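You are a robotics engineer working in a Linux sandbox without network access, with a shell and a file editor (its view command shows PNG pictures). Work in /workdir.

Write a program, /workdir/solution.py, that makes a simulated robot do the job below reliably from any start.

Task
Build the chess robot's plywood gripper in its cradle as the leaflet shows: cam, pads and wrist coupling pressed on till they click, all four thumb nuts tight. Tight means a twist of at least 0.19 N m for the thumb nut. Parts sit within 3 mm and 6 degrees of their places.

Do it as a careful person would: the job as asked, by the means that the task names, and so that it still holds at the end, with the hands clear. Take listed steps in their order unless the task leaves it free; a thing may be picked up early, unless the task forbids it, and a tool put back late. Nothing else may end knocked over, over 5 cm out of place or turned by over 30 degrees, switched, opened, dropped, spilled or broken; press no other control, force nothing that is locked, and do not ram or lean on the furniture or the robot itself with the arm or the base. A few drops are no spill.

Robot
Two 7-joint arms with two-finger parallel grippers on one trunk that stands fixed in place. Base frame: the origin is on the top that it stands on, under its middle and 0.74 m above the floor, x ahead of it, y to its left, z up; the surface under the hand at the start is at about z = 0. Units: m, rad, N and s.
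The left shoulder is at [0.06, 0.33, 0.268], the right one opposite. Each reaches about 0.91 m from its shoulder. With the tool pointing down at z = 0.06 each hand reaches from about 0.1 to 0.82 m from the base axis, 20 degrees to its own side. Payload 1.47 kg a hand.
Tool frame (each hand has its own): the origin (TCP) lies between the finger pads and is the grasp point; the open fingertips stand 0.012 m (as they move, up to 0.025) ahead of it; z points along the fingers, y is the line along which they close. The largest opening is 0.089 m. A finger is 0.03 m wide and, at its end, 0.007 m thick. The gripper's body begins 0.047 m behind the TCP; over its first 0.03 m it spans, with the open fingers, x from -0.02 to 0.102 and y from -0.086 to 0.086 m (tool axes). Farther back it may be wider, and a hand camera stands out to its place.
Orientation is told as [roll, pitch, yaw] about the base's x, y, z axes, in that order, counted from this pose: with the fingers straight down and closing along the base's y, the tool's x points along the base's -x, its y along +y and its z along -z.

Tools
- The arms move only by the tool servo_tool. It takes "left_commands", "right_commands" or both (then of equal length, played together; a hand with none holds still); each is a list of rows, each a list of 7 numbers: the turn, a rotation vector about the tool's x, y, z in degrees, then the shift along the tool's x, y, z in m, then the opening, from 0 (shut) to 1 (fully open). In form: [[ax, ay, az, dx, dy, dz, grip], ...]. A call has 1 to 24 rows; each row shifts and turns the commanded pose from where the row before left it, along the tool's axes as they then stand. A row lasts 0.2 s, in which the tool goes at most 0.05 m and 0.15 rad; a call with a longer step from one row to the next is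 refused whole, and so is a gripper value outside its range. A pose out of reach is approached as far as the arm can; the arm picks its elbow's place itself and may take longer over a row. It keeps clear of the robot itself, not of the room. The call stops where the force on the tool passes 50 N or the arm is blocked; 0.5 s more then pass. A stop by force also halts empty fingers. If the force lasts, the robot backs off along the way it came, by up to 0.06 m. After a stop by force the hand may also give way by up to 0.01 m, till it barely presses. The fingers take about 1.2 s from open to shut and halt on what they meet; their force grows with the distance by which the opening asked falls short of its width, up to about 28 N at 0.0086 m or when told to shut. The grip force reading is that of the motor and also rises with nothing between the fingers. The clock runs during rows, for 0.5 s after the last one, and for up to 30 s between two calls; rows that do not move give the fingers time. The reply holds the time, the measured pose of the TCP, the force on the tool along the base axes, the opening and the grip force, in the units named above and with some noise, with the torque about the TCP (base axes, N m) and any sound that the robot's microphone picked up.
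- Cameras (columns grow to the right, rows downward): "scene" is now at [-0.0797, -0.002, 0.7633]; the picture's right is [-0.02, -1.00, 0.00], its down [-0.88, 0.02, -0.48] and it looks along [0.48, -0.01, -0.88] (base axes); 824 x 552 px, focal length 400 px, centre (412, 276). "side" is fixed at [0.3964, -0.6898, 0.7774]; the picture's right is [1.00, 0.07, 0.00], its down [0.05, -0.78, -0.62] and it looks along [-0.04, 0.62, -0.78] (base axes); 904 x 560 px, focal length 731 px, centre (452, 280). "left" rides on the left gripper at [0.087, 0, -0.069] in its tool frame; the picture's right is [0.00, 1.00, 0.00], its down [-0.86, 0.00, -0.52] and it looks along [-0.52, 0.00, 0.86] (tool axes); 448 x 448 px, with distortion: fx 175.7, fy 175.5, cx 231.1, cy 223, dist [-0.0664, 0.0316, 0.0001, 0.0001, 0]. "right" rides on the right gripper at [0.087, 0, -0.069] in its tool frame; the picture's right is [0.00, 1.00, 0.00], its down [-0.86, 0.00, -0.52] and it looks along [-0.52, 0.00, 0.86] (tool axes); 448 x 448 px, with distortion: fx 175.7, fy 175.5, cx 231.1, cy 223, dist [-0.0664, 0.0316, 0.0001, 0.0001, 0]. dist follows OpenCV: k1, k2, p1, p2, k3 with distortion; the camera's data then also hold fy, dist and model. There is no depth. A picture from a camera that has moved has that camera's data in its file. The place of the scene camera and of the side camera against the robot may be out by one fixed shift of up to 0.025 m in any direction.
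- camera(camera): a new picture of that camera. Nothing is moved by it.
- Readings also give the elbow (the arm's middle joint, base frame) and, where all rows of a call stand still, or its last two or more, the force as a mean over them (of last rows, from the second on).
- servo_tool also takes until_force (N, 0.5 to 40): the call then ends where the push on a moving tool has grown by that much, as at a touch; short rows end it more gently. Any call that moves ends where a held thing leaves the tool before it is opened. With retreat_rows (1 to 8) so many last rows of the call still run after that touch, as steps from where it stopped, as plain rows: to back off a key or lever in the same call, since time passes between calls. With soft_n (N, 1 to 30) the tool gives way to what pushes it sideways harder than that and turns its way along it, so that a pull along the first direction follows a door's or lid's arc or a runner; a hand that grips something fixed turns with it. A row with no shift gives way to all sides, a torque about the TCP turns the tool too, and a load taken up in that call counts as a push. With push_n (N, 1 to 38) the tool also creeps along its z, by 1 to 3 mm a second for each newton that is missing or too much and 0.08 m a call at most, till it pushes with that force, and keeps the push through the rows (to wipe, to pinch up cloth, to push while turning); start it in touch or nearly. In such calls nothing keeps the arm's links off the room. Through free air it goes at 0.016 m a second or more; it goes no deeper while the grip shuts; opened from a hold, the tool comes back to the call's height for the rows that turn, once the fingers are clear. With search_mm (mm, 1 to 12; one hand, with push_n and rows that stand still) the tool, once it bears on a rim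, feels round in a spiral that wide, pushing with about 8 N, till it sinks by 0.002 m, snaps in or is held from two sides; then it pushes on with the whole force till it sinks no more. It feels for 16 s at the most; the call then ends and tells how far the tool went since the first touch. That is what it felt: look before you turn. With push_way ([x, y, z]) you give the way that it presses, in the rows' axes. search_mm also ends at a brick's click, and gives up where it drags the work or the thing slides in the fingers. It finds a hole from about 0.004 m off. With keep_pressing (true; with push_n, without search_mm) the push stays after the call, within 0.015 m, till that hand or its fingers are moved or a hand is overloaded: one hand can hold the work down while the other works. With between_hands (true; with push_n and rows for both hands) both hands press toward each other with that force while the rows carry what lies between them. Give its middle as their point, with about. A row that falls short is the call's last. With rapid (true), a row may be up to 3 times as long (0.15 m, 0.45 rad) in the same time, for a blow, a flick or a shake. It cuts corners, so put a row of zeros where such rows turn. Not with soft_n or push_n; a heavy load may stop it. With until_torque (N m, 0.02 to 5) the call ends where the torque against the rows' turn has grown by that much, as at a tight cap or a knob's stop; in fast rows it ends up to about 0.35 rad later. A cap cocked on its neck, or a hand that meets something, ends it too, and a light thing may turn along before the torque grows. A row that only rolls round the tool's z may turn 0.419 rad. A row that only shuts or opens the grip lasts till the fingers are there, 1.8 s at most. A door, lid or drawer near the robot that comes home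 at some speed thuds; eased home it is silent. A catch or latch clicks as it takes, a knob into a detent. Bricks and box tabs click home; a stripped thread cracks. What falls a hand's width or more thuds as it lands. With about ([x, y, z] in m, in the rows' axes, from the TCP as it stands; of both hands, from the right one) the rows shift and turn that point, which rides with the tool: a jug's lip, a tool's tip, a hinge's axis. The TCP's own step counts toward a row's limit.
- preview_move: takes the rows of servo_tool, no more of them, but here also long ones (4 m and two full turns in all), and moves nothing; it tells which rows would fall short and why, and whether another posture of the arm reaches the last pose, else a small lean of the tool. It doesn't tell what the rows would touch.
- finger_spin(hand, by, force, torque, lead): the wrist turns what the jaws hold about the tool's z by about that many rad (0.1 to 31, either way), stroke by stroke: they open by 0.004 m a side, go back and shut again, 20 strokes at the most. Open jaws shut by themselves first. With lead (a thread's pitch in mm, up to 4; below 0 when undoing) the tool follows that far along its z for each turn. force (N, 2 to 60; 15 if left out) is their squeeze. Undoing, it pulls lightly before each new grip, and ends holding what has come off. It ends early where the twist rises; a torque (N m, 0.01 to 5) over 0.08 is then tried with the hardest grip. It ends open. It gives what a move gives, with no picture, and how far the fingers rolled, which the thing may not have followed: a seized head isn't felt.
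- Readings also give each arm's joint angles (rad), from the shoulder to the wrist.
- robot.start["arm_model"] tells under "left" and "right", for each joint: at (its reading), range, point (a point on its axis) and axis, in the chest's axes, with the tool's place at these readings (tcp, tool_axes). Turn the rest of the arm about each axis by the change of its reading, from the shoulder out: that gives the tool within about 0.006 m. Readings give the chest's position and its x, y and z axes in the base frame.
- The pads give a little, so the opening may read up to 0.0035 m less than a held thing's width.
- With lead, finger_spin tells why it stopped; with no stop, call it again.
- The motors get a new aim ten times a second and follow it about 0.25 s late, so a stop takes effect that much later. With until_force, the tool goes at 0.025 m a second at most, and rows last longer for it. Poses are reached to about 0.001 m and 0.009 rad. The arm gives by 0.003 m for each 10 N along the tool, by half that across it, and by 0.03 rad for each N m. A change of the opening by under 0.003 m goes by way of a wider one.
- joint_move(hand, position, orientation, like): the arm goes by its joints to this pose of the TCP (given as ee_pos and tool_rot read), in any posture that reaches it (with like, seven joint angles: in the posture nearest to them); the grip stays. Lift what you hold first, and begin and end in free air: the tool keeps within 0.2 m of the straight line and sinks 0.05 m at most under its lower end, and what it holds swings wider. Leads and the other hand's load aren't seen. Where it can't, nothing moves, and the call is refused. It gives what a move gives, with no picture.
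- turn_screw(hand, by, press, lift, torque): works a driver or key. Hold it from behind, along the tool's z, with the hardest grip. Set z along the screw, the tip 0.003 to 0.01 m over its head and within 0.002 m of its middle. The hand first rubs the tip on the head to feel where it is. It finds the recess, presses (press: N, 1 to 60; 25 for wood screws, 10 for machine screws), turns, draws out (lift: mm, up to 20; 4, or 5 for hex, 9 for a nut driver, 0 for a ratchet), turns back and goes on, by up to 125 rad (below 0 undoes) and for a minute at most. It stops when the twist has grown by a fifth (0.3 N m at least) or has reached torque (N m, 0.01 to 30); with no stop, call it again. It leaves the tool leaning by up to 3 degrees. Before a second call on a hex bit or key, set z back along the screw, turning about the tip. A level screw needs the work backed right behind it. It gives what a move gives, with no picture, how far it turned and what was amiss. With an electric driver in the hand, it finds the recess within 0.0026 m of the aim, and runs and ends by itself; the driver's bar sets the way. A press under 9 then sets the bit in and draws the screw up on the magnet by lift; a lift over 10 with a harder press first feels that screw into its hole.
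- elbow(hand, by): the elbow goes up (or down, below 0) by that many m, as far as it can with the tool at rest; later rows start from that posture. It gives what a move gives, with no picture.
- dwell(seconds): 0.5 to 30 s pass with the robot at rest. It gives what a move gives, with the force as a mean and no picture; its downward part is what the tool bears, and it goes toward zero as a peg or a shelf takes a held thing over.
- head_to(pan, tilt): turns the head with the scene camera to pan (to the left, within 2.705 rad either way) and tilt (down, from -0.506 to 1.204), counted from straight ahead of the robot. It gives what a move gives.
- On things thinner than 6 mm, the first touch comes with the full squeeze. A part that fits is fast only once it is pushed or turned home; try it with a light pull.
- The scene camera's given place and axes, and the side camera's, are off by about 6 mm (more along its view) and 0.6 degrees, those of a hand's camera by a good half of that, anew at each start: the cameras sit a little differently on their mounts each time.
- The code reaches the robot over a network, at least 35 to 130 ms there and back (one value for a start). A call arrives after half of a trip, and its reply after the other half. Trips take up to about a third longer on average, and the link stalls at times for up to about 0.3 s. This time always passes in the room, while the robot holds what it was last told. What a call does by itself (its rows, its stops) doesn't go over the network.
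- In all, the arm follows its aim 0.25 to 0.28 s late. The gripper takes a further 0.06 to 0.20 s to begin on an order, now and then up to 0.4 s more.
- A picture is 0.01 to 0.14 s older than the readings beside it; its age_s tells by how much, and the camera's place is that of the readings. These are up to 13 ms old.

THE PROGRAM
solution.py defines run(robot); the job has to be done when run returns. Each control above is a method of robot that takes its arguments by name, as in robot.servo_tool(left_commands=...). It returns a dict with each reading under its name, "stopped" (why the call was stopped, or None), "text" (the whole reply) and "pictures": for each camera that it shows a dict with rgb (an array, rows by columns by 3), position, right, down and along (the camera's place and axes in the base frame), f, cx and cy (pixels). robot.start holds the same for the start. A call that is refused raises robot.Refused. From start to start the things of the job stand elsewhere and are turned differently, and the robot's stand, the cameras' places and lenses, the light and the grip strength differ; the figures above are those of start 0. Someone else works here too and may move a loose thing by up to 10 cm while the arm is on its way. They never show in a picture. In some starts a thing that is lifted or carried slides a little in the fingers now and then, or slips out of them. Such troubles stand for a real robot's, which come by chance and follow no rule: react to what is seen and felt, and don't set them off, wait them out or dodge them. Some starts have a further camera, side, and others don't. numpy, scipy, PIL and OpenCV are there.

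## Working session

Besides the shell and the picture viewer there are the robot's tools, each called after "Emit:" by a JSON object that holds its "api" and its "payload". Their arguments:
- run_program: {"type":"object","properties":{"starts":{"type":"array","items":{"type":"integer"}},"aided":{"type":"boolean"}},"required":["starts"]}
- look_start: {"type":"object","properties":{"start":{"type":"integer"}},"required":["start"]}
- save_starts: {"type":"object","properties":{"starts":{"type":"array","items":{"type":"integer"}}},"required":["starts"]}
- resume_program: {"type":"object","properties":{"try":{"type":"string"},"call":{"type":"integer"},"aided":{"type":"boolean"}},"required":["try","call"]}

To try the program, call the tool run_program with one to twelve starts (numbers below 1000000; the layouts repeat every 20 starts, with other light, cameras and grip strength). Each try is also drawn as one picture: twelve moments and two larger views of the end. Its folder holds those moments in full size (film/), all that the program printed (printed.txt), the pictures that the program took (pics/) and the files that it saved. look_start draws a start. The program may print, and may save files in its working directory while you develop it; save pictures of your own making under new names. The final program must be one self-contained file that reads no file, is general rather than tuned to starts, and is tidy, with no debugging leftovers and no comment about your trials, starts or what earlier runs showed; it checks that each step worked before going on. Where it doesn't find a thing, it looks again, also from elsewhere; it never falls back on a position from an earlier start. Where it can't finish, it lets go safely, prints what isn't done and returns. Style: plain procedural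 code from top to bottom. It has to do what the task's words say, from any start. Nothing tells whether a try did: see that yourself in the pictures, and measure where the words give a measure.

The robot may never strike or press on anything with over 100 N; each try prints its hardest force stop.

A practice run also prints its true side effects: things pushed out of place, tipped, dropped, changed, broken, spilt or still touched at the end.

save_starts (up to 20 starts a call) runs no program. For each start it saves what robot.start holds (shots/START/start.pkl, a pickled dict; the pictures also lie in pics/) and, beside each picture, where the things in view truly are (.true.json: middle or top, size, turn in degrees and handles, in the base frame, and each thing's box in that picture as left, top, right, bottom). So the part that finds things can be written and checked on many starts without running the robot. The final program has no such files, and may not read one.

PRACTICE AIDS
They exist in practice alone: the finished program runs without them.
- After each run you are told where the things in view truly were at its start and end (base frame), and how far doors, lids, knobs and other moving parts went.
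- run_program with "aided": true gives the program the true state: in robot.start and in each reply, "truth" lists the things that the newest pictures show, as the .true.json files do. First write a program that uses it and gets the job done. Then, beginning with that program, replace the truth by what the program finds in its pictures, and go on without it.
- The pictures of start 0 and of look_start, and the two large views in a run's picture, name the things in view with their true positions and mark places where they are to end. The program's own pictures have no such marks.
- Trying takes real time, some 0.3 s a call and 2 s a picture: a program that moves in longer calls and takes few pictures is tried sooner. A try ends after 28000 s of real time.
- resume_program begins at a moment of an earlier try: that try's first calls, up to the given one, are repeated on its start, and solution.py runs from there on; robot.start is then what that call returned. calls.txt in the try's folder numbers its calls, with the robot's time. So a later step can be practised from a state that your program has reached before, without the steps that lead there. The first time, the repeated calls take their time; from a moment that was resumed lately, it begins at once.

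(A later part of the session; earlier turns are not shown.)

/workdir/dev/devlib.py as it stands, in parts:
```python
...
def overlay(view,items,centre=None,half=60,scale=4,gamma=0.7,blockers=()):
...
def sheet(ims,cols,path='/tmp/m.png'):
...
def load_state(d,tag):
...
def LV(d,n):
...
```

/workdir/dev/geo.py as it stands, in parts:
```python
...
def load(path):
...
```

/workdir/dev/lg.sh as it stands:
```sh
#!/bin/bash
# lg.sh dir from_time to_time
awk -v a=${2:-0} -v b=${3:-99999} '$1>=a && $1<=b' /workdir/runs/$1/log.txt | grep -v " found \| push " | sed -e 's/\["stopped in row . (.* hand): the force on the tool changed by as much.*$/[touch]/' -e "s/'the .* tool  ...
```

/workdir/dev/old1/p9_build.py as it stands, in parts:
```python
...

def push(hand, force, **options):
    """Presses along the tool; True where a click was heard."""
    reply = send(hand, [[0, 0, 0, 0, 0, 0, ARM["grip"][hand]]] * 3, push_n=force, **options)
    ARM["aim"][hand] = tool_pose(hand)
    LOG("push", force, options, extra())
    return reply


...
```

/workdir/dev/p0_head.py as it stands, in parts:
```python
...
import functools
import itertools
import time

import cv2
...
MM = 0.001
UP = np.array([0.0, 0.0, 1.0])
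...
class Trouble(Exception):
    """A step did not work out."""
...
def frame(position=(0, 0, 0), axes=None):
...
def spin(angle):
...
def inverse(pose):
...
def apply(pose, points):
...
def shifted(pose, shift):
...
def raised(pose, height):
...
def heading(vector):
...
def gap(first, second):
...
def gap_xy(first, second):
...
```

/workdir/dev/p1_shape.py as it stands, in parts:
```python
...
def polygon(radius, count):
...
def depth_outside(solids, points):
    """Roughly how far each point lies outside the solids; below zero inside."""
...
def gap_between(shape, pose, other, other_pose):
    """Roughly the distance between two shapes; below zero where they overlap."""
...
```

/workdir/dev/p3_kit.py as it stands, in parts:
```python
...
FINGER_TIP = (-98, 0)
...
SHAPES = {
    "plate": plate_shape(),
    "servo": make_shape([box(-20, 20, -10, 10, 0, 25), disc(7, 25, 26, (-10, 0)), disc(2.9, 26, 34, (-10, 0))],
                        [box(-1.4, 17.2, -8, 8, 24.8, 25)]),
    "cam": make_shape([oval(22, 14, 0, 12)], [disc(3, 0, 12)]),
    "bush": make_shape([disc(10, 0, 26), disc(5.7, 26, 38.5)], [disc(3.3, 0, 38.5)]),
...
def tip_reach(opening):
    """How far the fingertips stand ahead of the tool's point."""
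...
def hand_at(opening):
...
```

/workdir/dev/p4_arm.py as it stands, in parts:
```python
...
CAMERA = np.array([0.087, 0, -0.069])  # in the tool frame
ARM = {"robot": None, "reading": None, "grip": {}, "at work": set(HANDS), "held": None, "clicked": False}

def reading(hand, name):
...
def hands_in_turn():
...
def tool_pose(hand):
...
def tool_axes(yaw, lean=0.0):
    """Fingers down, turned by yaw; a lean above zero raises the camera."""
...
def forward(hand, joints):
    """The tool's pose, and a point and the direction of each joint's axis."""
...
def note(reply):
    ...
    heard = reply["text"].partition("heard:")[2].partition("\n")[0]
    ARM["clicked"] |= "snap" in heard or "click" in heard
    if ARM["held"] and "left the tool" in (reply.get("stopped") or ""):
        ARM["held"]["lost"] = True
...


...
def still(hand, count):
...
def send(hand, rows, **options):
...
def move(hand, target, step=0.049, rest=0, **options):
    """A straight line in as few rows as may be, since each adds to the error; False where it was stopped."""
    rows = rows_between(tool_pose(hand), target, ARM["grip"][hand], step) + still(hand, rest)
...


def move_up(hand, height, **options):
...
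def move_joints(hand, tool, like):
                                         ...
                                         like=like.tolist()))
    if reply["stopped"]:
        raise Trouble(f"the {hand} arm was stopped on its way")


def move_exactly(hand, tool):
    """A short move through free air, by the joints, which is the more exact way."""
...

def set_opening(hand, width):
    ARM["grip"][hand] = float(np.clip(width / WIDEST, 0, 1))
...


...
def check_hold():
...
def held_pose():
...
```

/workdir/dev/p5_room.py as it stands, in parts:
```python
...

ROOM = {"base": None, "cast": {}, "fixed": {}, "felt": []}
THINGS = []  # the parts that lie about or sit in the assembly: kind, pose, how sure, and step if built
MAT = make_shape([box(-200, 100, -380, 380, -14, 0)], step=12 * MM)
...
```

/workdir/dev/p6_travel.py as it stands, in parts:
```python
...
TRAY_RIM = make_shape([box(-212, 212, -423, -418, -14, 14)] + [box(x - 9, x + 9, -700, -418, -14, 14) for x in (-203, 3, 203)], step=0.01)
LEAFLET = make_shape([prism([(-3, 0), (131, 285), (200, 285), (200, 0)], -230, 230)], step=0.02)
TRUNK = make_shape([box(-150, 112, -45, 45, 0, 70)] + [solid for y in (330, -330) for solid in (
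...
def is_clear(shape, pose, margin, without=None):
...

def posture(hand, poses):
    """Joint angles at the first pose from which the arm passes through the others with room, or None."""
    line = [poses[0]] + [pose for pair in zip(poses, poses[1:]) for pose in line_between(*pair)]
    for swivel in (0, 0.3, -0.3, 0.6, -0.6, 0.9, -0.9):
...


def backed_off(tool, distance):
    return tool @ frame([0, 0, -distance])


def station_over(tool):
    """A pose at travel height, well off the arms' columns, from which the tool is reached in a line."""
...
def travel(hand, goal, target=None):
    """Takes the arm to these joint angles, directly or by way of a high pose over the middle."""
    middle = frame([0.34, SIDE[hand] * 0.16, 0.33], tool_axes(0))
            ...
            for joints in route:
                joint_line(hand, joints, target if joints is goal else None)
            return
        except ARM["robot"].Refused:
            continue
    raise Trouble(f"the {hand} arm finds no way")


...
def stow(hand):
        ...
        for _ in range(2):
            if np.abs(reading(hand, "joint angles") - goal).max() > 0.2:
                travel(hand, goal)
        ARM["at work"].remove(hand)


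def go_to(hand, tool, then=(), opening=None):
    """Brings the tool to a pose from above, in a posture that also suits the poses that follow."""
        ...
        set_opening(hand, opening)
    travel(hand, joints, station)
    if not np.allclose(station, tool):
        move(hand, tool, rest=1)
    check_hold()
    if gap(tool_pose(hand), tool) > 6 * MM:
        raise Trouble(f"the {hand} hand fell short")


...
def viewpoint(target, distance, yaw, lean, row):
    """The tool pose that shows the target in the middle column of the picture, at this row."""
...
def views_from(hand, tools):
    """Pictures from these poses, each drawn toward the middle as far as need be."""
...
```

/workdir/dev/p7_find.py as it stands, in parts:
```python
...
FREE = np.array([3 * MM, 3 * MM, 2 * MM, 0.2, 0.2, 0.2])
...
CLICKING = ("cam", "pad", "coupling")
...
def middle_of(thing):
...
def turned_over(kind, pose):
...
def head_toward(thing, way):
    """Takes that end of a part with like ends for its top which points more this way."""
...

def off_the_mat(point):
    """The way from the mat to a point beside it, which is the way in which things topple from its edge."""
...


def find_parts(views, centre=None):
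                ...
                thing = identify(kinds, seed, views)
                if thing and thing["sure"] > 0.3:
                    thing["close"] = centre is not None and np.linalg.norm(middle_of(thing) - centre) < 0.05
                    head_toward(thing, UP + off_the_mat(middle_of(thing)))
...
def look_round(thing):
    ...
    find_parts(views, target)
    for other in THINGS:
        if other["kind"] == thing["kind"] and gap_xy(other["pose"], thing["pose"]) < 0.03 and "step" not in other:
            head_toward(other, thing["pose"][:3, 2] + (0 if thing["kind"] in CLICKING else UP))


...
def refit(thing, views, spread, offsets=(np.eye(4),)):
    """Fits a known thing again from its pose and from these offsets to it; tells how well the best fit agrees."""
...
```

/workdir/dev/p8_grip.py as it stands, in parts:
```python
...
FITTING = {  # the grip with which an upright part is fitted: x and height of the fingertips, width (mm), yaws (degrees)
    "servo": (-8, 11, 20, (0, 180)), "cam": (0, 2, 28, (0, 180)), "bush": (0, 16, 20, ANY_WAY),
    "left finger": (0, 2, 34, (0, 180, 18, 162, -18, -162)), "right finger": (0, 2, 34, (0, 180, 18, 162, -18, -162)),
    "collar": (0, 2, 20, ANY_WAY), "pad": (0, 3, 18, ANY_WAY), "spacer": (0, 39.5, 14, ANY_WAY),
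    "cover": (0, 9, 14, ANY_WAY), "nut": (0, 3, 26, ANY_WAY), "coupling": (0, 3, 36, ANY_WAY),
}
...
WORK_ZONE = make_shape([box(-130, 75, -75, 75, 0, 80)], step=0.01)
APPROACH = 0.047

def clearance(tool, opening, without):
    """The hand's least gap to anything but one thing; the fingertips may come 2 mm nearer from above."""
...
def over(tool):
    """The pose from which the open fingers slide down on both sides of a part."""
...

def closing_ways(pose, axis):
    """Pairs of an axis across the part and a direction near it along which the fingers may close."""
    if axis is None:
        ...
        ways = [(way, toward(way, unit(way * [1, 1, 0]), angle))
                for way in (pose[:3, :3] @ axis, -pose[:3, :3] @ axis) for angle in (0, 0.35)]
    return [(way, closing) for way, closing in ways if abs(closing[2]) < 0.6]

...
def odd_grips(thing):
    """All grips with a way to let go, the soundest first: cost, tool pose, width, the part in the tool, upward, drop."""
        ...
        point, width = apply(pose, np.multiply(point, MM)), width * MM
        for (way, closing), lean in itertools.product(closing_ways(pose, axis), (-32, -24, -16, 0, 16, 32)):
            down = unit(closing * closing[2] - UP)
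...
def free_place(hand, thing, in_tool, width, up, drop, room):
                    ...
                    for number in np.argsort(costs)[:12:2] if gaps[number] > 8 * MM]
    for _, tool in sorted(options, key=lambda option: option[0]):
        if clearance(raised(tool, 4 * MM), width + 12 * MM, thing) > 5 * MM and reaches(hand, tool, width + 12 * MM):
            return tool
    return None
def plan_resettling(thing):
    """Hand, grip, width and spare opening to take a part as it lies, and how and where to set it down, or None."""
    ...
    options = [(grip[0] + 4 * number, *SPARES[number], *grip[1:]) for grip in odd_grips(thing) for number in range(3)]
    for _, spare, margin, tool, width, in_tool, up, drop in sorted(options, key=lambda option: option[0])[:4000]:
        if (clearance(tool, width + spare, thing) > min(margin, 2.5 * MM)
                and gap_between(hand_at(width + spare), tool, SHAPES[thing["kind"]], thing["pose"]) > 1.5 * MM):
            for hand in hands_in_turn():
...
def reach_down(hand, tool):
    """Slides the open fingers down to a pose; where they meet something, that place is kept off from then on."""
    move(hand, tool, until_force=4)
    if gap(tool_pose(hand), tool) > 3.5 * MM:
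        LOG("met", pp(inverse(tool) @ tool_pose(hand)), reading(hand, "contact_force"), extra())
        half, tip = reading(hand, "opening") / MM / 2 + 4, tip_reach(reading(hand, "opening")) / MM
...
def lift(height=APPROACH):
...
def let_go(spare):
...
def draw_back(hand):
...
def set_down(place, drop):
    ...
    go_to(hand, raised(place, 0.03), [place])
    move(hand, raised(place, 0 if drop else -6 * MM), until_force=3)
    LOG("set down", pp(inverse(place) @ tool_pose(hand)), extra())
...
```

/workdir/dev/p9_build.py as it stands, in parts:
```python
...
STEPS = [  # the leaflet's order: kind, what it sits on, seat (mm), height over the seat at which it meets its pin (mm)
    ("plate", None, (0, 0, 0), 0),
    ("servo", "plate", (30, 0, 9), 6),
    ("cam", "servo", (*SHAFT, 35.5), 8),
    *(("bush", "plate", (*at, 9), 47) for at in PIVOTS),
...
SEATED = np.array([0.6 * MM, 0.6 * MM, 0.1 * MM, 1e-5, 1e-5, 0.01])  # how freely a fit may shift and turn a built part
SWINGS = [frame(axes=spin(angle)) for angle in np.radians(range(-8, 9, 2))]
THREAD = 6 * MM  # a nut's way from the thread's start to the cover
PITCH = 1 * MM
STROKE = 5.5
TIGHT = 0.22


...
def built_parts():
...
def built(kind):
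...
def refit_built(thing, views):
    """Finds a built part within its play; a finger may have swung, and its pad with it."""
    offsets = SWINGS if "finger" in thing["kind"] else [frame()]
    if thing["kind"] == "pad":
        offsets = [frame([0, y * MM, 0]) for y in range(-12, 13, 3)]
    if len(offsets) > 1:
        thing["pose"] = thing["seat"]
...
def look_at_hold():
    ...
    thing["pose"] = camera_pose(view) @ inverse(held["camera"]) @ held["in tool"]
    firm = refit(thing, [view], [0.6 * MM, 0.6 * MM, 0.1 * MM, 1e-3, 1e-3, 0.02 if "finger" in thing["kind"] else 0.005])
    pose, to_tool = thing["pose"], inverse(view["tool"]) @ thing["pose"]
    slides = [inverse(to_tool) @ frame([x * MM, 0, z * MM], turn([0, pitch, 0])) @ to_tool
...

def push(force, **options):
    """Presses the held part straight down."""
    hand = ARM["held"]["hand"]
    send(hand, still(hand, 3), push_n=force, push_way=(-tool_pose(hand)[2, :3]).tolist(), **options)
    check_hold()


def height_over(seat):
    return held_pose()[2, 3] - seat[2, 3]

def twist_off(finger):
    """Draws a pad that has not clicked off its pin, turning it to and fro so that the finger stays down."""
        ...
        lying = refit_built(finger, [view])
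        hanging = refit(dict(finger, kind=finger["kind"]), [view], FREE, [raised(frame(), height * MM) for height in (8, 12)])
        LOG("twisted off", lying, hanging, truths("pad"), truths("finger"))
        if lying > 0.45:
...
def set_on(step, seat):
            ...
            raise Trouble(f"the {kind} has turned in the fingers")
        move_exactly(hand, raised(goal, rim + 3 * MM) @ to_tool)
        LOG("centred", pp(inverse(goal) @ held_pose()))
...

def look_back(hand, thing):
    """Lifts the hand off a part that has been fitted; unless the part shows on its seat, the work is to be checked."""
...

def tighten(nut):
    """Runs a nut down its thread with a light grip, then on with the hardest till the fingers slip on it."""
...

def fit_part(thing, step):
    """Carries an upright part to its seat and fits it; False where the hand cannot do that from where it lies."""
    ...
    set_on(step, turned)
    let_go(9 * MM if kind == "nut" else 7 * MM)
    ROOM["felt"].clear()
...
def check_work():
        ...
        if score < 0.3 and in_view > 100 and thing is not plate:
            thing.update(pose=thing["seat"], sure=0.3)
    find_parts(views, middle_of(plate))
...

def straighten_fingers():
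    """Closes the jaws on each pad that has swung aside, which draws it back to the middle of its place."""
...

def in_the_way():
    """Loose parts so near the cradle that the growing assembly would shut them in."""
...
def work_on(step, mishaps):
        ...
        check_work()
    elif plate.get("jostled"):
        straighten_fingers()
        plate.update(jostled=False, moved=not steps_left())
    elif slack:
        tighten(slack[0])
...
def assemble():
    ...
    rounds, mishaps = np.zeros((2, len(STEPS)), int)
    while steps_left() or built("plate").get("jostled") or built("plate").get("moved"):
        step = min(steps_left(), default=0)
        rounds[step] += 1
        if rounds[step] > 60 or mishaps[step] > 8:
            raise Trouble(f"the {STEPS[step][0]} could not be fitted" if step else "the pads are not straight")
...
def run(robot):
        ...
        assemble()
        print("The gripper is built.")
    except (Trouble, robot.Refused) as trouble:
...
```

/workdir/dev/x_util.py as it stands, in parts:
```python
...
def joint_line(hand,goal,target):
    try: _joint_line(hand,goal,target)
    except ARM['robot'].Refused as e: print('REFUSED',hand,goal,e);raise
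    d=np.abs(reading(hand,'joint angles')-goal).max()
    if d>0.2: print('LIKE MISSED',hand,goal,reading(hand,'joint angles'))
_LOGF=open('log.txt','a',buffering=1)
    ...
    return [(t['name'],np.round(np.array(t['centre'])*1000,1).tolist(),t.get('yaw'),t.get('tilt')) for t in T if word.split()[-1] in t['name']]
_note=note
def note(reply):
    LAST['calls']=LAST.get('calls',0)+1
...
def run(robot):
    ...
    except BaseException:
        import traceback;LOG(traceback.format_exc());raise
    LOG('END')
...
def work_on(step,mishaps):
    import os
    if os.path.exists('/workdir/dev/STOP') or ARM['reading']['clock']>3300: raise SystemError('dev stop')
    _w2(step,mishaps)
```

```bash
cd /workdir/dev; ./lg.sh 029_start49 2930 3130 170 | grep -v "refit" | head -40;  ./lg.sh 029_start40 3270 3400 170 | grep -v "refit" | head -12; ./lg.sh 029_start43 455 530 170 | grep -v "refit" | head -12
```

```text
2948.9 188 PRINT LIKE MISSED left [1.3329 0.0459 0 2.1213 -0.3652 0.8709 -1.3489] [1.122 0.044 0.213 2.122 -0.38 0.874 -1.34 ]
2955.3 189 closed 0.0333 0.036000000000000004 [0.7 -2.3 1.2 0.1 0 0. ]
2956.2 189 PRINT Trying again, as the coupling has slipped out.
2956.2 189 ==== step 20 coupling round 48 calls 1592
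2957.2 189 ! ['stopped in row 2 (left hand): the held thing left the tool']
2995.4 190 look round coupling [0.2099 -0.1811 0.03 ] [139, 140, 141, 142, 143]
2995.4 191 ==== step 20 coupling round 49 calls 1622
2995.4 191 ==== step 20 coupling round 50 calls 1622
3024.7 192 look round coupling [0.1432 -0.1402 0.02 ] [144, 145, 146, 147, 148]
3024.7 193 ==== step 20 coupling round 51 calls 1644
3024.7 196 resettle coupling right part [151.1 -136.2 16.7 -45.2 -89.9 78.9] z [-0.907 -0.421 0.0006] to [-0.2241 0.1294 0.9659] tool [136.2 -138.7 31.5 -37.8 171.2 -22.6
3039.1 196 closed 0.0354 0.036000000000000004 [-0.8 1.2 0.8 0.1 -0.1 -0.3]
3043.3 196 ! ['heard: thud', 'stopped (right hand): the held thing left the tool']
3043.3 196 PRINT Trying again, as the right arm was stopped on its way.
3043.3 196 ==== step 20 coupling round 52 calls 1654
3057.2 198 look round coupling [0.2874 -0.1509 0.03 ] [150, 151]
3057.2 198 ==== step 20 coupling round 53 calls 1662
3057.2 198 ==== step 20 coupling round 54 calls 1662
3085.8 199 look round coupling [0.1454 -0.1432 0.02 ] [152, 153, 154, 155, 156]
3085.8 201 ==== step 20 coupling round 55 calls 1682
3085.8 206 resettle coupling left part [151.1 -135. 16.2 90.4 -14.4 -32.4] z [-0.4961 -0.8683 0.0005] to [-1. 0 0.0005] tool [148.1 -140.2 28.6 -155.6 -90.3 0 ] in tool [
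3117.4 207 closed 0.0334 0.036000000000000004 [-2.2 0.2 -0.7 0.2 0.1 -0.2]
3126.2 207 set down [0.4 -0.9 1.1 -0.2 0.1 0.2] [touch]
3128.3 207 ==== step 20 coupling round 56 calls 1704
3271.2 122 rolled back [0.3 0 -1.9] -2.611
3273.2 122 gripped 0.0255 [-1.5 1. 0.4] [0.02 0.01 -0.02]
3277.4 122 stroke 15 [-2.6 -0.1 1.8] [-0.05 -0.03 0.27] [-0.1 1.1 -0.9] []
3279.6 122 truth [('thumb nut', [377.0, 22.0, 84.0], 124.0, 0)] [('plywood finger', [376.0, -1.0, 61.0], -82.0, 0), ('plywood finger', [377.0, -51.0, 61.0], -86.0, 0), ('
3279.6 122 ==== step 19 nut round 44 calls 1758
3279.6 123 fit nut right part [503. -297.5 14. 0 0. -0.2] tool [503. -297.5 41.8 -23.8 -178.4 0 ] seat tool [376.9 -68.6 111.8 -89.9 155.9 0 ] 0.016
3295.4 123 closed 0.0254 0.026000000000000002 [1. -0.1 -1.3 -0.1 0.2 -0.1]
3303.6 123 ! ['heard: thud', 'stopped (right hand): the held thing left the tool']
3303.6 123 PRINT Trying again, as the right arm was stopped on its way.
3303.6 123 Traceback (most recent call last):
 466.5 67 closed 0.0342 0.034 [0. 0.2 -0.5 -0.2 0.1 -0.3]
 468.5 67 ! ['stopped in row 3 (right hand): the held thing left the tool']
 468.5 67 PRINT Trying again, as the left finger has slipped out.
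 468.5 67 ==== step 5 left finger round 10 calls 325
 499.1 68 look round left finger [0.1688 0.1134 0.03 ] [62, 63, 64, 65, 66]
 499.1 69 ==== step 5 left finger round 11 calls 347
 499.1 70 fit left finger right part [168.2 76.9 0 0 0 -80.2] tool [168.2 76.9 26.4 115.9 137.7 0 ] seat tool [402. 0.1 75.4 -0.1 -180. 0 ] 0.016
 510.5 70 closed 0.0339 0.034 [-0.6 0.1 0.1 -0.3 -0.2 -0.2]
 518.3 70 centred [0.1 0.6 24.2 0 -0.1 0.2]
 520.2 70 touched [0.2 -0.2 0.6 0 -0.1 -0.3] [touch]
 522.4 71 truth [('plywood finger', [376.0, 1.0, 61.0], -90.0, 0), ('plywood finger', [396.0, 143.0, 26.0], -78.0, 0)] 
 522.4 71 ==== step 6 right finger round 12 calls 364
```

```bash
cd /workdir/dev; grep -h "heard" ../runs/029_start4*/log.txt | sed -e 's/.*heard: //' -e "s/'.*//" | sort | uniq -c; grep -B6 -A6 "heard: pop\|, pop" ../runs/029_start4*/log.txt | sed -e 's/  */ /g' -e 's/..\/runs\/029_start//' | cut -c1-170 | head -40; grep "found cam" ../runs/029_start46/log.txt | head -4;  grep "checked" ../runs/029_start47/log.txt | awk '{printf "%s %s %s %s | ", $4,$5,$6,$7}'
```

```text
      1 pop
     37 snap
      2 thud
45/log.txt- 898.3 111 refit pad [-0. 0.1 -0. -0.1 0.1 0. ] 0.48 0.49 114
45/log.txt- 898.3 112 refit left finger [ 0.6 -0.4 0. 0. 0. -3.4] 0.35 0.69 114
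45/log.txt- 900.2 112 centred [ 0. 0.1 14.1 0.2 0.1 0. ]
45/log.txt- 901.8 112 touched [-0.9 0.2 0.3 -0.2 0. 0.1] ["stopped in row 1 (left hand): the force on the tool changed by as much as was asked; the commanded pose now lie
45/log.txt- 902.9 112 ! ['heard: snap']
45/log.txt- 902.9 112 pressed [ 0.3 -0.6 0.4 -0.2 -0.3 0.3]
45/log.txt: 904.3 112 ! ['heard: pop']
45/log.txt- 905.3 112 refit pad [-0.2 5.3 -0. 0. -0. -0. ] 0.18 0.69 115
45/log.txt- 905.3 112 truth [('grip pad', [303.0, 5.0, 68.0], -99.0, 0), ('grip pad', [239.0, 259.0, 21.0], 132.0, 0)] [('plywood finger', [376.0, 2.0, 61.0], -93.0, 0), 
45/log.txt- 905.3 112 ==== step 10 pad round 28 calls 607
45/log.txt- 905.3 115 fit pad right part [239.9 259.2 14. 0. 0. -0.1] tool [ 239.9 259.2 42. 23.4 -178.5 -0. ] seat tool [ 304. -48. 89. -46.5 -173.9 -0. ] 0.016
45/log.txt- 928.1 116 refit pad [-0.3 -0.2 -0. -0. -0. 0. ] 0.79 0.83 116
45/log.txt- 932.5 116 closed 0.0167 0.018000000000000002 [-2.2 -1.9 0.7 -0.1 0.4 0.2]
 177.8   32 found cam [383.  206.5  14.   -0.    0.  -41.4] tilt 0 0.75
 755.2  114 found cam [243.5 219.6  24.5  55.6 -62.8 -73.1] tilt 77 0.37
 938.9  134 found cam [243.6 214.7  26.4  67.9 -54.9 -82.1] tilt 78 0.41
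1120.8  153 found cam [243.6 209.4  25.9  64.2 -58.2 -77.8] tilt 78 0.4
plate 0.6 1856  | servo 0.63 193  | cam 0.77 456  | bush 0.65 48  | bush 0.56 38  | left finger 0.7 1188 | right finger 0.75 1140 | collar 0.65 344  | collar 0.67 344  | plate 0.64 639  | servo 0.23 16  | cam 0.0 0  | bush 0.0 0  | bush 0.0 0  | left finger 0.8 325 | right finger 0.84 333 | collar 0.0 0  | collar 0.0 0  | pad 0.85 370  | pad 0.83 369  | spacer 0.3 44  | spacer 0.31 53  | spacer 0.71 47  | spacer 0.32 55  | cover 0.82 768  | nut 0.77 328  | nut 0.81 313  | nut 0.73 331  | nut 0.77 330  | coupling 0.88 658  | 
```

```bash
cd /workdir/dev; export OMP_NUM_THREADS=1; cat > t54.py <<'EOF'
import pickle,glob,sys,re
d=sys.argv[1]
for n in range(int(sys.argv[2]),int(sys.argv[3])):
    r=pickle.load(open(f'/workdir/runs/{d}/v{n:03d}.pkl','rb'))
    print('  ',n,r['state']['clock'],[(t['name'][-5:],[round(1000*c) for c in t['centre']],t['yaw'],t.get('tilt')) for t in r['truth'] if any(k in t['name'] for k in sys.argv[4:])])
EOF
python3 t54.py 029_start45 112 122 cam servo pad | cut -c1-250; python3 - <<'EOF'
import pickle
r=pickle.load(open('/workdir/runs/029_start45/v115.pkl','rb'))
print(r['truth'][:3])
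EOF
```

```text
   112 881.6 [('motor', [450, -24, 43], -90.0, 10), ('l cam', [443, -24, 60], -89.0, 10), ('p pad', [233, 69, 21], -85.0, 0), ('p pad', [239, 259, 21], 132.0, 0)]
   113 889.7 [('motor', [450, -24, 43], -90.0, 10), ('l cam', [443, -24, 60], -89.0, 10), ('p pad', [233, 69, 21], -85.0, 0), ('p pad', [239, 259, 21], 132.0, 0)]
   114 898.3 [('motor', [450, -24, 43], -90.0, 10), ('l cam', [443, -24, 60], -89.0, 10), ('p pad', [304, 2, 84], -96.0, 1), ('p pad', [239, 259, 21], 132.0, 0)]
   115 905.3 [('motor', [450, -24, 43], -90.0, 10), ('l cam', [443, -24, 60], -89.0, 10), ('p pad', [303, 5, 68], -99.0, 0), ('p pad', [239, 259, 21], 132.0, 0)]
   116 928.1 [('motor', [450, -24, 43], -90.0, 10), ('l cam', [443, -24, 60], -89.0, 10), ('p pad', [303, 5, 68], -99.0, 0), ('p pad', [239, 259, 21], 132.0, 0)]
   117 940.4 [('motor', [450, -24, 43], -90.0, 10), ('l cam', [443, -24, 60], -89.0, 10), ('p pad', [303, 5, 68], -99.0, 0), ('p pad', [302, -48, 86], 82.0, 1)]
   118 947.5 [('motor', [450, -24, 43], -90.0, 10), ('l cam', [443, -24, 60], -89.0, 10), ('p pad', [303, 5, 68], -99.0, 0), ('p pad', [303, -47, 68], 82.0, 0)]
   119 953.6 [('motor', [450, -24, 43], -90.0, 10), ('l cam', [443, -24, 60], -89.0, 10), ('p pad', [303, 5, 68], -99.0, 0), ('p pad', [303, -47, 68], 82.0, 0)]
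   120 969.0 [('motor', [450, -24, 43], -90.0, 10), ('l cam', [443, -24, 60], -89.0, 10), ('p pad', [303, 1, 68], -98.0, 0), ('p pad', [303, -47, 68], 82.0, 0)]
   121 987.3 [('motor', [450, -24, 43], -90.0, 10), ('l cam', [443, -24, 60], -89.0, 10), ('p pad', [303, 1, 68], -98.0, 0), ('p pad', [303, -47, 68], 82.0, 0)]
[{'name': 'servo motor', 'centre': [0.45, -0.024, 0.043], 'size': [0.02, 0.04, 0.034], 'yaw': -90.0, 'tilt': 10, 'foot_top_z': [0.023, 0.063]}, {'name': 'pivot bush', 'centre': [0.401, 0.0, 0.042], 'size': [0.02, 0.02, 0.039], 'yaw': -165.0, 'tilt': 0, 'foot_top_z': [0.023, 0.062]}, {'name': 'plywood finger', 'centre': [0.376, 0.002, 0.061], 'size': [0.037, 0.16, 0.023], 'yaw': -93.0, 'tilt': 0, 'foot_top_z': [0.049, 0.072]}]
```

```bash
cd /workdir/dev; export OMP_NUM_THREADS=1; python3 - <<'EOF'
import pickle,glob,numpy as np,re
for s in range(40,50):
    g={'left':[],'right':[]}
    for f in sorted(glob.glob(f'/workdir/runs/029_start{s}/v*.pkl'))[36:150]:
        st=pickle.load(open(f,'rb'))['state']
        for h in g:
            if st[h+'_grip_force']>8: g[h].append(st[h+'_grip_force'])
    M=[]
    for l in open(f'/workdir/runs/029_start{s}/log.txt'):
        m=re.search(r'stroke (\d+) \[[^\]]*\] \[([^\]]*)\]',l)
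        if m and int(m.group(1))>7: M.append(float(m.group(2).split()[2]))
    print(s,{h:np.median(v).round(1) if v else None for h,v in g.items()},len(M),np.percentile(M,[10,50,90]).round(2) if M else '')
EOF
```

```text
40 {'left': np.float64(19.8), 'right': np.float64(20.0)} 96 [0.07 0.15 0.23]
41 {'left': np.float64(28.1), 'right': None} 0 
42 {'left': np.float64(28.0), 'right': np.float64(28.0)} 56 [0.03 0.15 0.22]
43 {'left': np.float64(28.2), 'right': np.float64(27.7)} 0 
44 {'left': np.float64(28.1), 'right': None} 0 
45 {'left': np.float64(24.9), 'right': np.float64(24.9)} 56 [0.04 0.14 0.25]
46 {'left': None, 'right': np.float64(21.8)} 0 
47 {'left': np.float64(28.0), 'right': np.float64(27.9)} 34 [0.07 0.17 0.25]
48 {'left': np.float64(28.2), 'right': np.float64(27.9)} 87 [0.03 0.14 0.21]
49 {'left': np.float64(23.1), 'right': np.float64(27.8)} 69 [0.03 0.13 0.21]
```

```bash
cd /workdir/dev; mkdir -p old2; cp p[0-9]*.py x_util.py old2/
python3 - <<'EOF'
from sub import *
# ---- arms
sub('p0_head.py',("import itertools\n","import itertools\nimport re\n"))
sub('p4_arm.py',
('"held": None, "clicked": False}','"held": None, "sound": None}'),
('''    ARM["clicked"] |= "snap" in heard or "click" in heard
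''','''    ARM["sound"] = [ARM["sound"], *re.findall("snap|click|pop", heard)][-1]
'''),
('''    """A straight line in as few rows as may be, since each adds to the error; False where it was stopped."""''',
 '''    """A straight line, the slower and truer the shorter its steps; False where it was stopped."""'''),
('''    if reply["stopped"]:
        raise Trouble(f"the {hand} arm was stopped on its way")''','''    if reply["stopped"]:
        check_hold()
        raise Trouble(f"the {hand} arm was stopped on its way")'''),
('''def set_opening(hand, width):''','''def push(hand, force, **options):
    """Presses straight down."""
    send(hand, still(hand, 3), push_n=force, push_way=(-tool_pose(hand)[2, :3]).tolist(), **options)
    check_hold()


def set_opening(hand, width):'''),
)
sub('p5_room.py',('"fixed": {}, "felt": []}','"fixed": {}, "felt": [], "barred": []}'))
sub('p6_travel.py',
("(200, 285), (200, 0)], -230, 230)","(200, 285), (200, 0)], -223, 223)"),
('''def posture(hand, poses):
    """Joint angles at the first pose from which the arm passes through the others with room, or None."""
''','''def out_of_reach(hand, tool):
    """Notes a pose that a hand does not get to, so that it is not tried again."""
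    ROOM["barred"].append((hand, tool))
    return Trouble(f"the {hand} hand does not get there")


def posture(hand, poses):
    """Joint angles at the first pose from which the arm passes through the others with room, or None."""
    for (other, tool), pose in itertools.product(ROOM["barred"], poses):
        if other == hand and gap(tool, pose) < 0.02 and np.abs(tool - pose).max() < 0.5:
            return None
'''),
('''def backed_off(tool, distance):
    return tool @ frame([0, 0, -distance])


''',''),
('''    """Takes the arm to these joint angles, directly or by way of a high pose over the middle."""''',
 '''    """Takes the arm to these joint angles, directly or by way of a high pose over the middle; False where it can't."""'''),
('''                joint_line(hand, joints, target if joints is goal else None)
            return
        except ARM["robot"].Refused:
            continue
    raise Trouble(f"the {hand} arm finds no way")
''','''                joint_line(hand, joints, target if joints is goal else None)
            return True
        except ARM["robot"].Refused:
            continue
    return False
'''),
('''            if np.abs(reading(hand, "joint angles") - goal).max() > 0.2:
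                travel(hand, goal)
''','''            if np.abs(reading(hand, "joint angles") - goal).max() > 0.2 and not travel(hand, goal):
                raise Trouble(f"the {hand} arm does not get out of the way")
'''),
('''    travel(hand, joints, station)
    if not np.allclose(station, tool):
        move(hand, tool, rest=1)
    check_hold()
    if gap(tool_pose(hand), tool) > 6 * MM:
        raise Trouble(f"the {hand} hand fell short")
''','''    if travel(hand, joints, station) and not np.allclose(station, tool):
        move(hand, tool, 0.025, rest=1)
    check_hold()
    if gap(tool_pose(hand), tool) > 6 * MM:
        raise out_of_reach(hand, tool)
'''),
)
sub('p8_grip.py',
('''def closing_ways(pose, axis):
    """Pairs of an axis across the part and a direction near it along which the fingers may close."""''',
'''def closing_ways(pose, axis, width):
    """Pairs of an axis across the part and a direction near it along which the fingers may close."""
    skews = (0, 0.3, 0.55) if width < 15 * MM else (0, 0.3)'''),
("for angle in (0, 0.35)]","for angle in skews]"),
("closing_ways(pose, axis), (-32, -24, -16, 0, 16, 32)):","closing_ways(pose, axis, width), LEANS):"),
("APPROACH = 0.047","LEANS = (-32, -24, -16, 0, 16, 32, 40, 48)\nAPPROACH = 0.047"),
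('''key=lambda option: option[0])[:4000]:
        if (clearance(tool, width + spare, thing) > min(margin, 2.5 * MM)
''','''key=lambda option: option[0]):
        if (clearance(tool, width + spare, thing) > min(margin, 2.5 * MM) and is_clear(hand_at(width + spare), over(tool), 2 * MM)
'''),
('''    move(hand, tool, until_force=4)
    if gap(tool_pose(hand), tool) > 3.5 * MM:
''','''    unhindered = move(hand, tool, 4 * MM, until_force=4)
    if gap(tool_pose(hand), tool) > 3.5 * MM:
        if unhindered:
            raise out_of_reach(hand, tool)
'''),
('''    move(hand, raised(place, 0 if drop else -6 * MM), until_force=3)''','''    move(hand, raised(place, 0 if drop else -6 * MM), 3 * MM, until_force=3)'''),
)
EOF
grep -n "clicked" p*.py
```

```text
p9_build.py:98:    """Draws a pad that has not clicked off its pin, turning it to and fro so that the finger stays down."""
p9_build.py:130:        ARM["clicked"] = False
p9_build.py:134:        if height_over(goal) > 2.5 * MM and not ARM["clicked"]:
p9_build.py:138:            if not ARM["clicked"] and -3 * MM < height_over(goal) < rim - 3 * MM:
p9_build.py:142:        if ARM["clicked"] if kind in CLICKING else is_down:
```

```bash
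cd /workdir/dev; python3 - <<'EOF'
from sub import *
sub('p4_arm.py',
('"held": None, "sound": None}','"held": None,\n       "clicked": False, "popped": False}'),
('''    ARM["sound"] = [ARM["sound"], *re.findall("snap|click|pop", heard)][-1]
''','''    for sound in re.findall("snap|click|pop", heard):
        ARM.update(clicked=sound != "pop", popped=ARM["popped"] or sound == "pop")
'''))
sub('p5_room.py',('"felt": [], "barred": []}','"felt": [], "barred": [], "bare": []}'))
sub('p7_find.py',
('''                if thing and thing["sure"] > 0.3:
''','''                if thing and thing["sure"] > 0.3 and not is_phantom(thing):
'''),
('''def off_the_mat(point):''','''def is_phantom(thing):
    """Whether a doubtful find lies where a close look for its like has already been in vain."""
    return thing["sure"] < 0.5 and any(kind == thing["kind"] and np.linalg.norm(middle_of(thing) - point) < 0.015
                                       for kind, point in ROOM["bare"])


def off_the_mat(point):'''),
('''    for other in THINGS:
        if other["kind"] == thing["kind"] and gap_xy(other["pose"], thing["pose"]) < 0.03 and "step" not in other:
            head_toward(other, thing["pose"][:3, 2] + (0 if thing["kind"] in CLICKING else UP))
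''','''    alike = [other for other in THINGS if other["kind"] == thing["kind"] and "step" not in other
             and gap_xy(other["pose"], thing["pose"]) < 0.03]
    for other in alike:
        head_toward(other, thing["pose"][:3, 2] + (0 if thing["kind"] in CLICKING else UP))
    if not alike and not thing["close"]:
        ROOM["bare"].append((thing["kind"], middle_of(thing)))
'''))
sub('p9_build.py',
('''SWINGS = [frame(axes=spin(angle)) for angle in np.radians(range(-8, 9, 2))]
''','''SWINGS = sorted(range(-10, 11, 2), key=abs)  # degrees by which a finger may have swung on its bush
NECK = 12.5 * MM  # the height over its seat at which a finger meets its bush
DABS = np.vstack([np.zeros((2, 2)), polygon(0.7, 6), polygon(1.3, 12), polygon(1.9, 16)]) * MM
'''),
('''STROKE = 5.5
TIGHT = 0.22
''','''STROKE, PULL = 5.5, 0.3  # the wrist's whole turn, and a short one
TIGHT = 0.21  # the twist asked for, with an allowance for the reading's noise
DOUBTS = []  # what could not be made sure of
'''),
('''    offsets = SWINGS if "finger" in thing["kind"] else [frame()]
    if thing["kind"] == "pad":
        offsets = [frame([0, y * MM, 0]) for y in range(-12, 13, 3)]
''','''    offsets = [frame()]
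    if "finger" in thing["kind"]:
        offsets = [frame(axes=spin(angle)) for angle in np.radians(SWINGS)]
    if thing["kind"] == "pad":
        offsets = [frame([0, FINGER_TIP[0] * angle * MM, 0]) for angle in np.radians(SWINGS)]
'''),
('''    firm = refit(thing, [view], [0.6 * MM, 0.6 * MM, 0.1 * MM, 1e-3, 1e-3, 0.02 if "finger" in thing["kind"] else 0.005])
''','''    play = {"cam": 0.07, "left finger": 0.02, "right finger": 0.02}.get(thing["kind"], 0.005)
    skews = [frame(axes=spin(angle)) for angle in (0, play, -play)]
    firm = refit(thing, [view], [0.6 * MM, 0.6 * MM, 0.1 * MM, 1e-3, 1e-3, play], skews)
'''),
('''def push(force, **options):
    """Presses the held part straight down."""
    hand = ARM["held"]["hand"]
    send(hand, still(hand, 3), push_n=force, push_way=(-tool_pose(hand)[2, :3]).tolist(), **options)
    check_hold()


''',''),
('''def twist_off(finger):''','''def sink(seat, height, step, force=3):
    """Lowers the held part in such steps to a height over its seat; False where it met something."""
    unhindered = move_up(ARM["held"]["hand"], height - height_over(seat), step=step, until_force=force)
    check_hold()
    return unhindered


def dab_on(seat):
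    """Feels for the bush with light dabs ever farther out, as a finger tips in the jaws when pressed on the rim."""
    hand, level = ARM["held"]["hand"], NECK + MM
    tool = seat @ inverse(ARM["held"]["in tool"])
    for offset in DABS:
        for height in (level + 1.2 * MM, level - 1.2 * MM):
            move_exactly(hand, shifted(tool, [*offset, height]))
        LOG("dab", round(level / MM, 1), pp(inverse(seat) @ held_pose())[:3], reading(hand, "contact_force"))
        if height_over(seat) < level - 0.7 * MM:
            if sink(seat, NECK - 3.5 * MM, 0.4 * MM, 2):
                return True
            level = height_over(seat)
    return False


def twist_off(finger):'''),
('''        hanging = refit(dict(finger, kind=finger["kind"]), [view], FREE, [raised(frame(), height * MM) for height in (8, 12)])
        LOG("twisted off", lying, hanging, truths("pad"), truths("finger"))''','''        LOG("twisted off", lying, truths("pad"), truths("finger"))'''),
)
cut('p9_build.py','''        move_exactly(hand, raised(goal, rim + 3 * MM) @ to_tool)''','''def look_back(''','''        move_exactly(hand, raised(goal, rim + 2.5 * MM) @ to_tool)
        LOG("centred", pp(inverse(goal) @ held_pose()))
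        ARM["clicked"] = False
        if "finger" in kind:
            if sink(goal, NECK + 3 * MM, 2 * MM) and dab_on(goal):
                sink(goal, -2 * MM, 1.5 * MM)
        elif sink(goal, rim - 2.5 * MM, 0.7 * MM):
            sink(goal, -3 * MM, 3.5 * MM, 4)
        LOG("touched", pp(inverse(goal) @ held_pose()))
        if height_over(goal) > 2.5 * MM and not ARM["clicked"] and "finger" not in kind:
            push(hand, 9, search_mm=width)
            LOG("searched", pp(inverse(goal) @ held_pose()))
        if kind in CLICKING and (ARM["clicked"] or height_over(goal) < rim - 3 * MM):
            for force in (10, 15, 20):
                push(hand, force)
                LOG("pressed", pp(inverse(goal) @ held_pose()))
                if ARM["clicked"]:
                    return
        elif 1.2 * MM < height_over(goal) < min(rim, NECK) - 3.5 * MM:
            push(hand, 6)
            LOG("homed", pp(inverse(goal) @ held_pose()))
        if height_over(goal) < 2.5 * MM:
            if kind not in CLICKING:
                return
            if gap_xy(seat_as_seen(step, seat, look_at_hold()), held_pose()) < 3.5 * MM:
                if kind == "pad":
                    twist_off(built(STEPS[step][1]))
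                held["in tool"] = turned_over(kind, held["in tool"])
                raise Trouble(f"the {kind} does not click this way up")
        lift(rim + 7 * MM - height_over(goal))
    raise Trouble(f"the {kind} does not go on")


''')
cut('p9_build.py','def tighten(nut):','def fit_part(','''def roll(hand, angle, pitch=0.0, **options):
    """Turns the tool about its own axis, following a thread of this pitch; tells how far it turned."""
    count, start = int(abs(angle) / 0.4) + 1, reading(hand, "joint angles")[6]
    row = [0, 0, np.degrees(angle / count), 0, 0, pitch * angle / count / (2 * np.pi), ARM["grip"][hand]]
    send(hand, [row] * count, **options)
    return abs(reading(hand, "joint angles")[6] - start)


def is_tight(twists):
    return len(twists) >= 8 and np.sum(np.greater(twists, TIGHT)) >= 4


def wrench(hand, twists):
    """One stroke with the hardest grip: fast till the nut resists, then in short pulls, noting the twist of each."""
    set_opening(hand, 0)
    LOG("gripped", reading(hand, "opening"), reading(hand, "grip_force"), reading(hand, "contact_force"), nut_yaw(hand))
    left = STROKE - roll(hand, STROKE, PITCH, until_torque=0.12)
    LOG("ran", round(STROKE - left, 2), reading(hand, "moment")[2], nut_yaw(hand))
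    while left > PULL and not is_tight(twists):
        roll(hand, PULL)
        left, twist = left - PULL, reading(hand, "moment")[2]
        LOG("pull", twist, nut_yaw(hand), reading(hand, "opening"), reading(hand, "contact_force"))
        if twists or twist > 0.12:
            twists.append(twist)


def tighten(nut):
    """Runs a nut down its thread with a light grip, then turns it on till the wrist has felt it tight several times."""
    width, twists = FITTING["nut"][2] * MM, []
    over_stud = nut["pose"][:3, 3] * [1, 1, 0] + UP * (nut["seat"][2, 3] - 0.5 * MM + tip_reach(width))
    hand, tool = nut["slack"], frame(over_stud, tool_pose(nut["slack"])[:3, :3])
    if gap(tool_pose(hand), tool) > 0.07:
        tool = frame(over_stud, tool_axes(0))
        go_to(hand, over(tool), [tool])
    set_opening(hand, width + 9 * MM)
    reach_down(hand, tool)
    way = -np.sign(forward(hand, reading(hand, "joint angles"))[2][6, 2])
    for _ in range(14):
        roll(hand, -STROKE / 2 - way * reading(hand, "joint angles")[6])
        move_exactly(hand, frame(over_stud, tool_axes(heading(tool_pose(hand)[:3, 1]) - np.pi / 2)))
        lower = raised(nut["pose"], -STROKE / (2 * np.pi) * PITCH)
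        if lower[2, 3] > nut["seat"][2, 3] - THREAD:
            set_opening(hand, width - 3.5 * MM)
            roll(hand, STROKE, PITCH)
            nut["pose"] = lower
        else:
            wrench(hand, twists)
        set_opening(hand, width + 9 * MM)
        if is_tight(twists) or len(twists) > 40:
            if not is_tight(twists):
                DOUBTS.append(f"the fingers slip on a nut at about {max(twists):.2f} N m")
            nut.update(slack=None, seat=raised(nut["seat"], -THREAD))
            return look_back(hand, nut)
    raise Trouble("a nut does not get tight")


''')
sub('p9_build.py',
('''    let_go(9 * MM if kind == "nut" else 7 * MM)''','''    let_go({"nut": 9, "left finger": 4, "right finger": 4}.get(kind, 7) * MM)'''),
('''            thing.update(pose=thing["seat"], sure=0.3)''','''            thing.update(pose=thing["seat"], sure=0.44)'''),
('''    elif plate.get("jostled"):
        straighten_fingers()
        plate.update(jostled=False, moved=not steps_left())
''','''    elif plate.get("jostled") or ARM["popped"]:
        straighten_fingers()
        if ARM["popped"]:
            press_again()
        plate.update(jostled=False, moved=not steps_left())
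'''),
('''    while steps_left() or built("plate").get("jostled") or built("plate").get("moved"):''','''    while steps_left() or built("plate").get("jostled") or built("plate").get("moved") or ARM["popped"]:'''),
("rounds[step] > 60","rounds[step] > 40"),
('''        print("The gripper is built.")''','''        print("The gripper is built" + "".join(f", but {doubt}" for doubt in DOUBTS) + ".")'''),
)
cut('p9_build.py','def straighten_fingers():','def in_the_way','''def draw_straight(hand, pad, place):
    """Takes hold of a pad where it stands and draws it to its place."""
    _, tip, width, _ = FITTING["pad"]
    grips = [frame([0, 0, tip * MM + tip_reach(width * MM)], tool_axes(yaw)) for yaw in (0, 0.7, -0.7, 1.5)]
    grip = max(grips, key=lambda grip: min(clearance(pad["pose"] @ grip, (width + 10) * MM, pad), 2 * MM))
    go_to(hand, raised(pad["pose"] @ grip, 0.016), [pad["pose"] @ grip], (width + 10) * MM)
    reach_down(hand, pad["pose"] @ grip)
    set_opening(hand, (width - 3.5) * MM)
    move_exactly(hand, place @ grip)
    set_opening(hand, (width + 8) * MM)
    pad["pose"] = place
    draw_back(hand)


def straighten_fingers():
    """Looks whether the fingers have swung aside on their bushes, and draws them back by their pads."""
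    hand, plate = hands_in_turn()[0], built("plate")
    pads = [thing for thing in built_parts() if thing["kind"] == "pad"]
    for _ in range(3):
        views = views_from(hand, [viewpoint(apply(plate["pose"], [-0.09, 0, 0.05]), 0.17, 0, 0, 170)])
        for thing in (plate, *pads):
            refit_built(thing, views)
        places = [(pad, plate["pose"] @ inverse(plate["seat"]) @ pad["seat"]) for pad in pads]
        crooked = [(pad, place) for pad, place in places if abs((inverse(place) @ pad["pose"])[1, 3]) > 1.6 * MM]
        LOG("pads", [pp(inverse(place) @ pad["pose"])[:2] for pad, place in places], truths("pad"))
        if not crooked:
            return
        for pad, place in crooked:
            draw_straight(hand, pad, place)
    if not steps_left():
        DOUBTS.append("its fingers may not be straight")


def press_again():
    """Presses with shut fingers on each clicking part that lies open, since one of them has popped."""
    hand, ARM["popped"] = hands_in_turn()[0], False
    for thing in built_parts():
        tool = frame(apply(thing["pose"], 2 * SHAPES[thing["kind"]]["middle"]) + UP * tip_reach(0), tool_axes(0))
        if thing["kind"] in CLICKING and is_clear(hand_at(0), raised(tool, 0.01), 2 * MM, thing):
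            go_to(hand, raised(tool, 0.01), [tool], 0)
            move(hand, raised(tool, -3 * MM), MM, until_force=3)
            push(hand, 15)
            draw_back(hand)


''')
sub('x_util.py',
("    if d>0.2: print('LIKE MISSED',hand,goal,reading(hand,'joint angles'))","    if d>0.4: LOG('LIKE MISSED',hand,goal,reading(hand,'joint angles'))"),
("print('REFUSED',hand,goal,e)","LOG('REFUSED',hand,goal,e)"),
("""        import traceback;LOG(traceback.format_exc());raise""","""        import traceback;LOG(traceback.format_exc());_print('CRASH',traceback.format_exc()[-300:])"""),
("_note=note\n","""def nut_yaw(hand):
    p=tool_pose(hand)[:2,3]
    return [(round(t['centre'][2]*1000),t['yaw']) for t in ARM['reading'].get('truth') or [] if 'nut' in t['name'] and np.linalg.norm(t['centre'][:2]-p)<0.01]
_note=note
"""),
("ARM['reading']['clock']>3300","ARM['reading']['clock']>2700"),
)
EOF
./mk.sh p[0-9]*.py x_util.py; python3 undef.py; sed -i 's/^    for h in HANDS: MOUNT\[h\]\[:\]=o\[.MOUNT.\]\[h\]/&/' devlib.py; cat > t55.py <<'EOF'
from devlib import *
import devlib
devlib.LOG=lambda *a:None
for d,tag,k in (('029_start44','015','left finger'),('029_start43','024','collar')):
    load_state(d,tag);ROOM['fixed']['leaflet']=(LEAFLET,ROOM['fixed']['leaflet'][1])
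    th=[t for t in THINGS if t['kind']==k and 'step' not in t][-1]
    t0=time.time();p=plan_resettling(th)
    if p:
        h,g,w,sp,it,pl,drop=p;T=th['pose']@g
        print(k,h,pp(T),'z',T[:3,2],'y',T[:3,1],w,sp,'mid',apply(it,SHAPES[k]['middle']),'to',(pl@it)[:3,2],pl[:3,2],drop,clearance(T,w+sp,th),time.time()-t0)
    else: print(k,None,time.time()-t0)
EOF
OMP_NUM_THREADS=1 python3 t55.py
```

```text
unused ['begin', 'st']
left finger right [212.9 206.7  37.4 113.4 130.2  12. ] z [ 0.1812  0.0251 -0.9831] y [0.9738 0.135  0.183 ] 0.014 0.016 mid [0.0556 0.0015 0.02  ] to [-0. -0.  1.] [ 0.     -0.0923 -0.9957] 0.0015049047050490643 0.003955094137001819 2.920792818069458
collar None 9.690869569778442
```

```bash
cd /workdir/dev; export OMP_NUM_THREADS=1; cat > t56.py <<'EOF'
from devlib import *
import devlib
devlib.LOG=lambda *a:None
load_state('029_start43','024');ROOM['fixed']['leaflet']=(LEAFLET,ROOM['fixed']['leaflet'][1]);k='collar'
th=[t for t in THINGS if t['kind']==k and 'step' not in t][-1]
print(pp(th['pose']),middle_of(th),pp(ROOM['base']),pp(ROOM['fixed']['leaflet'][1]))
G=odd_grips(th);print(len(G));out=[]
for c,tool,w,it,up,drop in G:
    g=gap_between(hand_at(w+7*MM),raised(tool,2*MM),*ROOM['fixed']['leaflet'])
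    pts=apply(raised(tool,2*MM),hand_at(w+7*MM)['point']);dd=depth_outside(LEAFLET['solids'],apply(inverse(ROOM['fixed']['leaflet'][1]),pts))
    out.append((round(g*1000,1),round(c,1),w,tool[:3,2].round(2).tolist(),tool[:3,1].round(2).tolist(),(hand_at(w+7*MM)['point'][dd.argmin()]*1000).round().tolist()))
for o in sorted(out,reverse=True)[:12]: print(o)
ns=sorted(int(f[-7:-4]) for f in glob.glob(f'/workdir/runs/029_start43/v*.pkl'))
V=[LV('029_start43',n) for n in (76,77,78,79,80)]
sheet([overlay(v,[(LEAFLET,ROOM['fixed']['leaflet'][1]),(MAT,ROOM['base'])],centre=middle_of(th),half=100,scale=2.2) for v in V],3)
EOF
python3 t56.py
```

```text
[527.8 198.7   8.7  93.   30.9  71.6] [0.5319 0.1968 0.0087] [422.  -23.9  14.   -0.    0.   -0. ] [542. -25.   0.  90.  -0.  -0.]
214
(np.float64(3.0), np.float64(27.6), 0.02, [0.67, -0.32, -0.67], [-0.43, -0.9, 0.0], [11.0, -14.0, 25.0])
(np.float64(1.6), np.float64(47.0), 0.02, [0.58, -0.27, -0.77], [-0.43, -0.9, 0.0], [15.0, -14.0, 20.0])
(np.float64(0.3), np.float64(45.9), 0.02, [0.48, -0.23, -0.85], [0.43, 0.9, -0.0], [-15.0, -17.0, 25.0])
(np.float64(-0.8), np.float64(47.5), 0.009000000000000001, [-0.23, -0.48, -0.85], [0.9, -0.43, -0.0], [-12.0, 21.0, 8.0])
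(np.float64(-0.8), np.float64(47.5), 0.009000000000000001, [-0.23, -0.48, -0.85], [0.9, -0.43, -0.0], [-12.0, 21.0, 8.0])
(np.float64(-2.1), np.float64(45.2), 0.02, [0.48, -0.23, -0.85], [-0.43, -0.9, 0.0], [109.0, -25.0, -50.0])
(np.float64(-2.2), np.float64(47.5), 0.009000000000000001, [-0.31, -0.67, -0.67], [-0.9, 0.43, -0.01], [-4.0, -15.0, 25.0])
(np.float64(-2.2), np.float64(47.5), 0.009000000000000001, [-0.32, -0.67, -0.67], [-0.9, 0.43, 0.0], [-4.0, -15.0, 25.0])
(np.float64(-2.2), np.float64(47.5), 0.009000000000000001, [-0.32, -0.67, -0.67], [-0.9, 0.43, 0.0], [-4.0, -15.0, 25.0])
(np.float64(-2.2), np.float64(45.9), 0.009000000000000001, [-0.22, -0.48, -0.85], [0.9, -0.43, 0.01], [-26.0, 51.0, -43.0])
(np.float64(-2.5), np.float64(47.0), 0.009000000000000001, [-0.27, -0.58, -0.77], [-0.9, 0.43, -0.01], [36.0, -51.0, -43.0])
(np.float64(-2.5), np.float64(45.9), 0.009000000000000001, [-0.23, -0.48, -0.85], [0.9, -0.43, -0.0], [-26.0, 51.0, -43.0])
```

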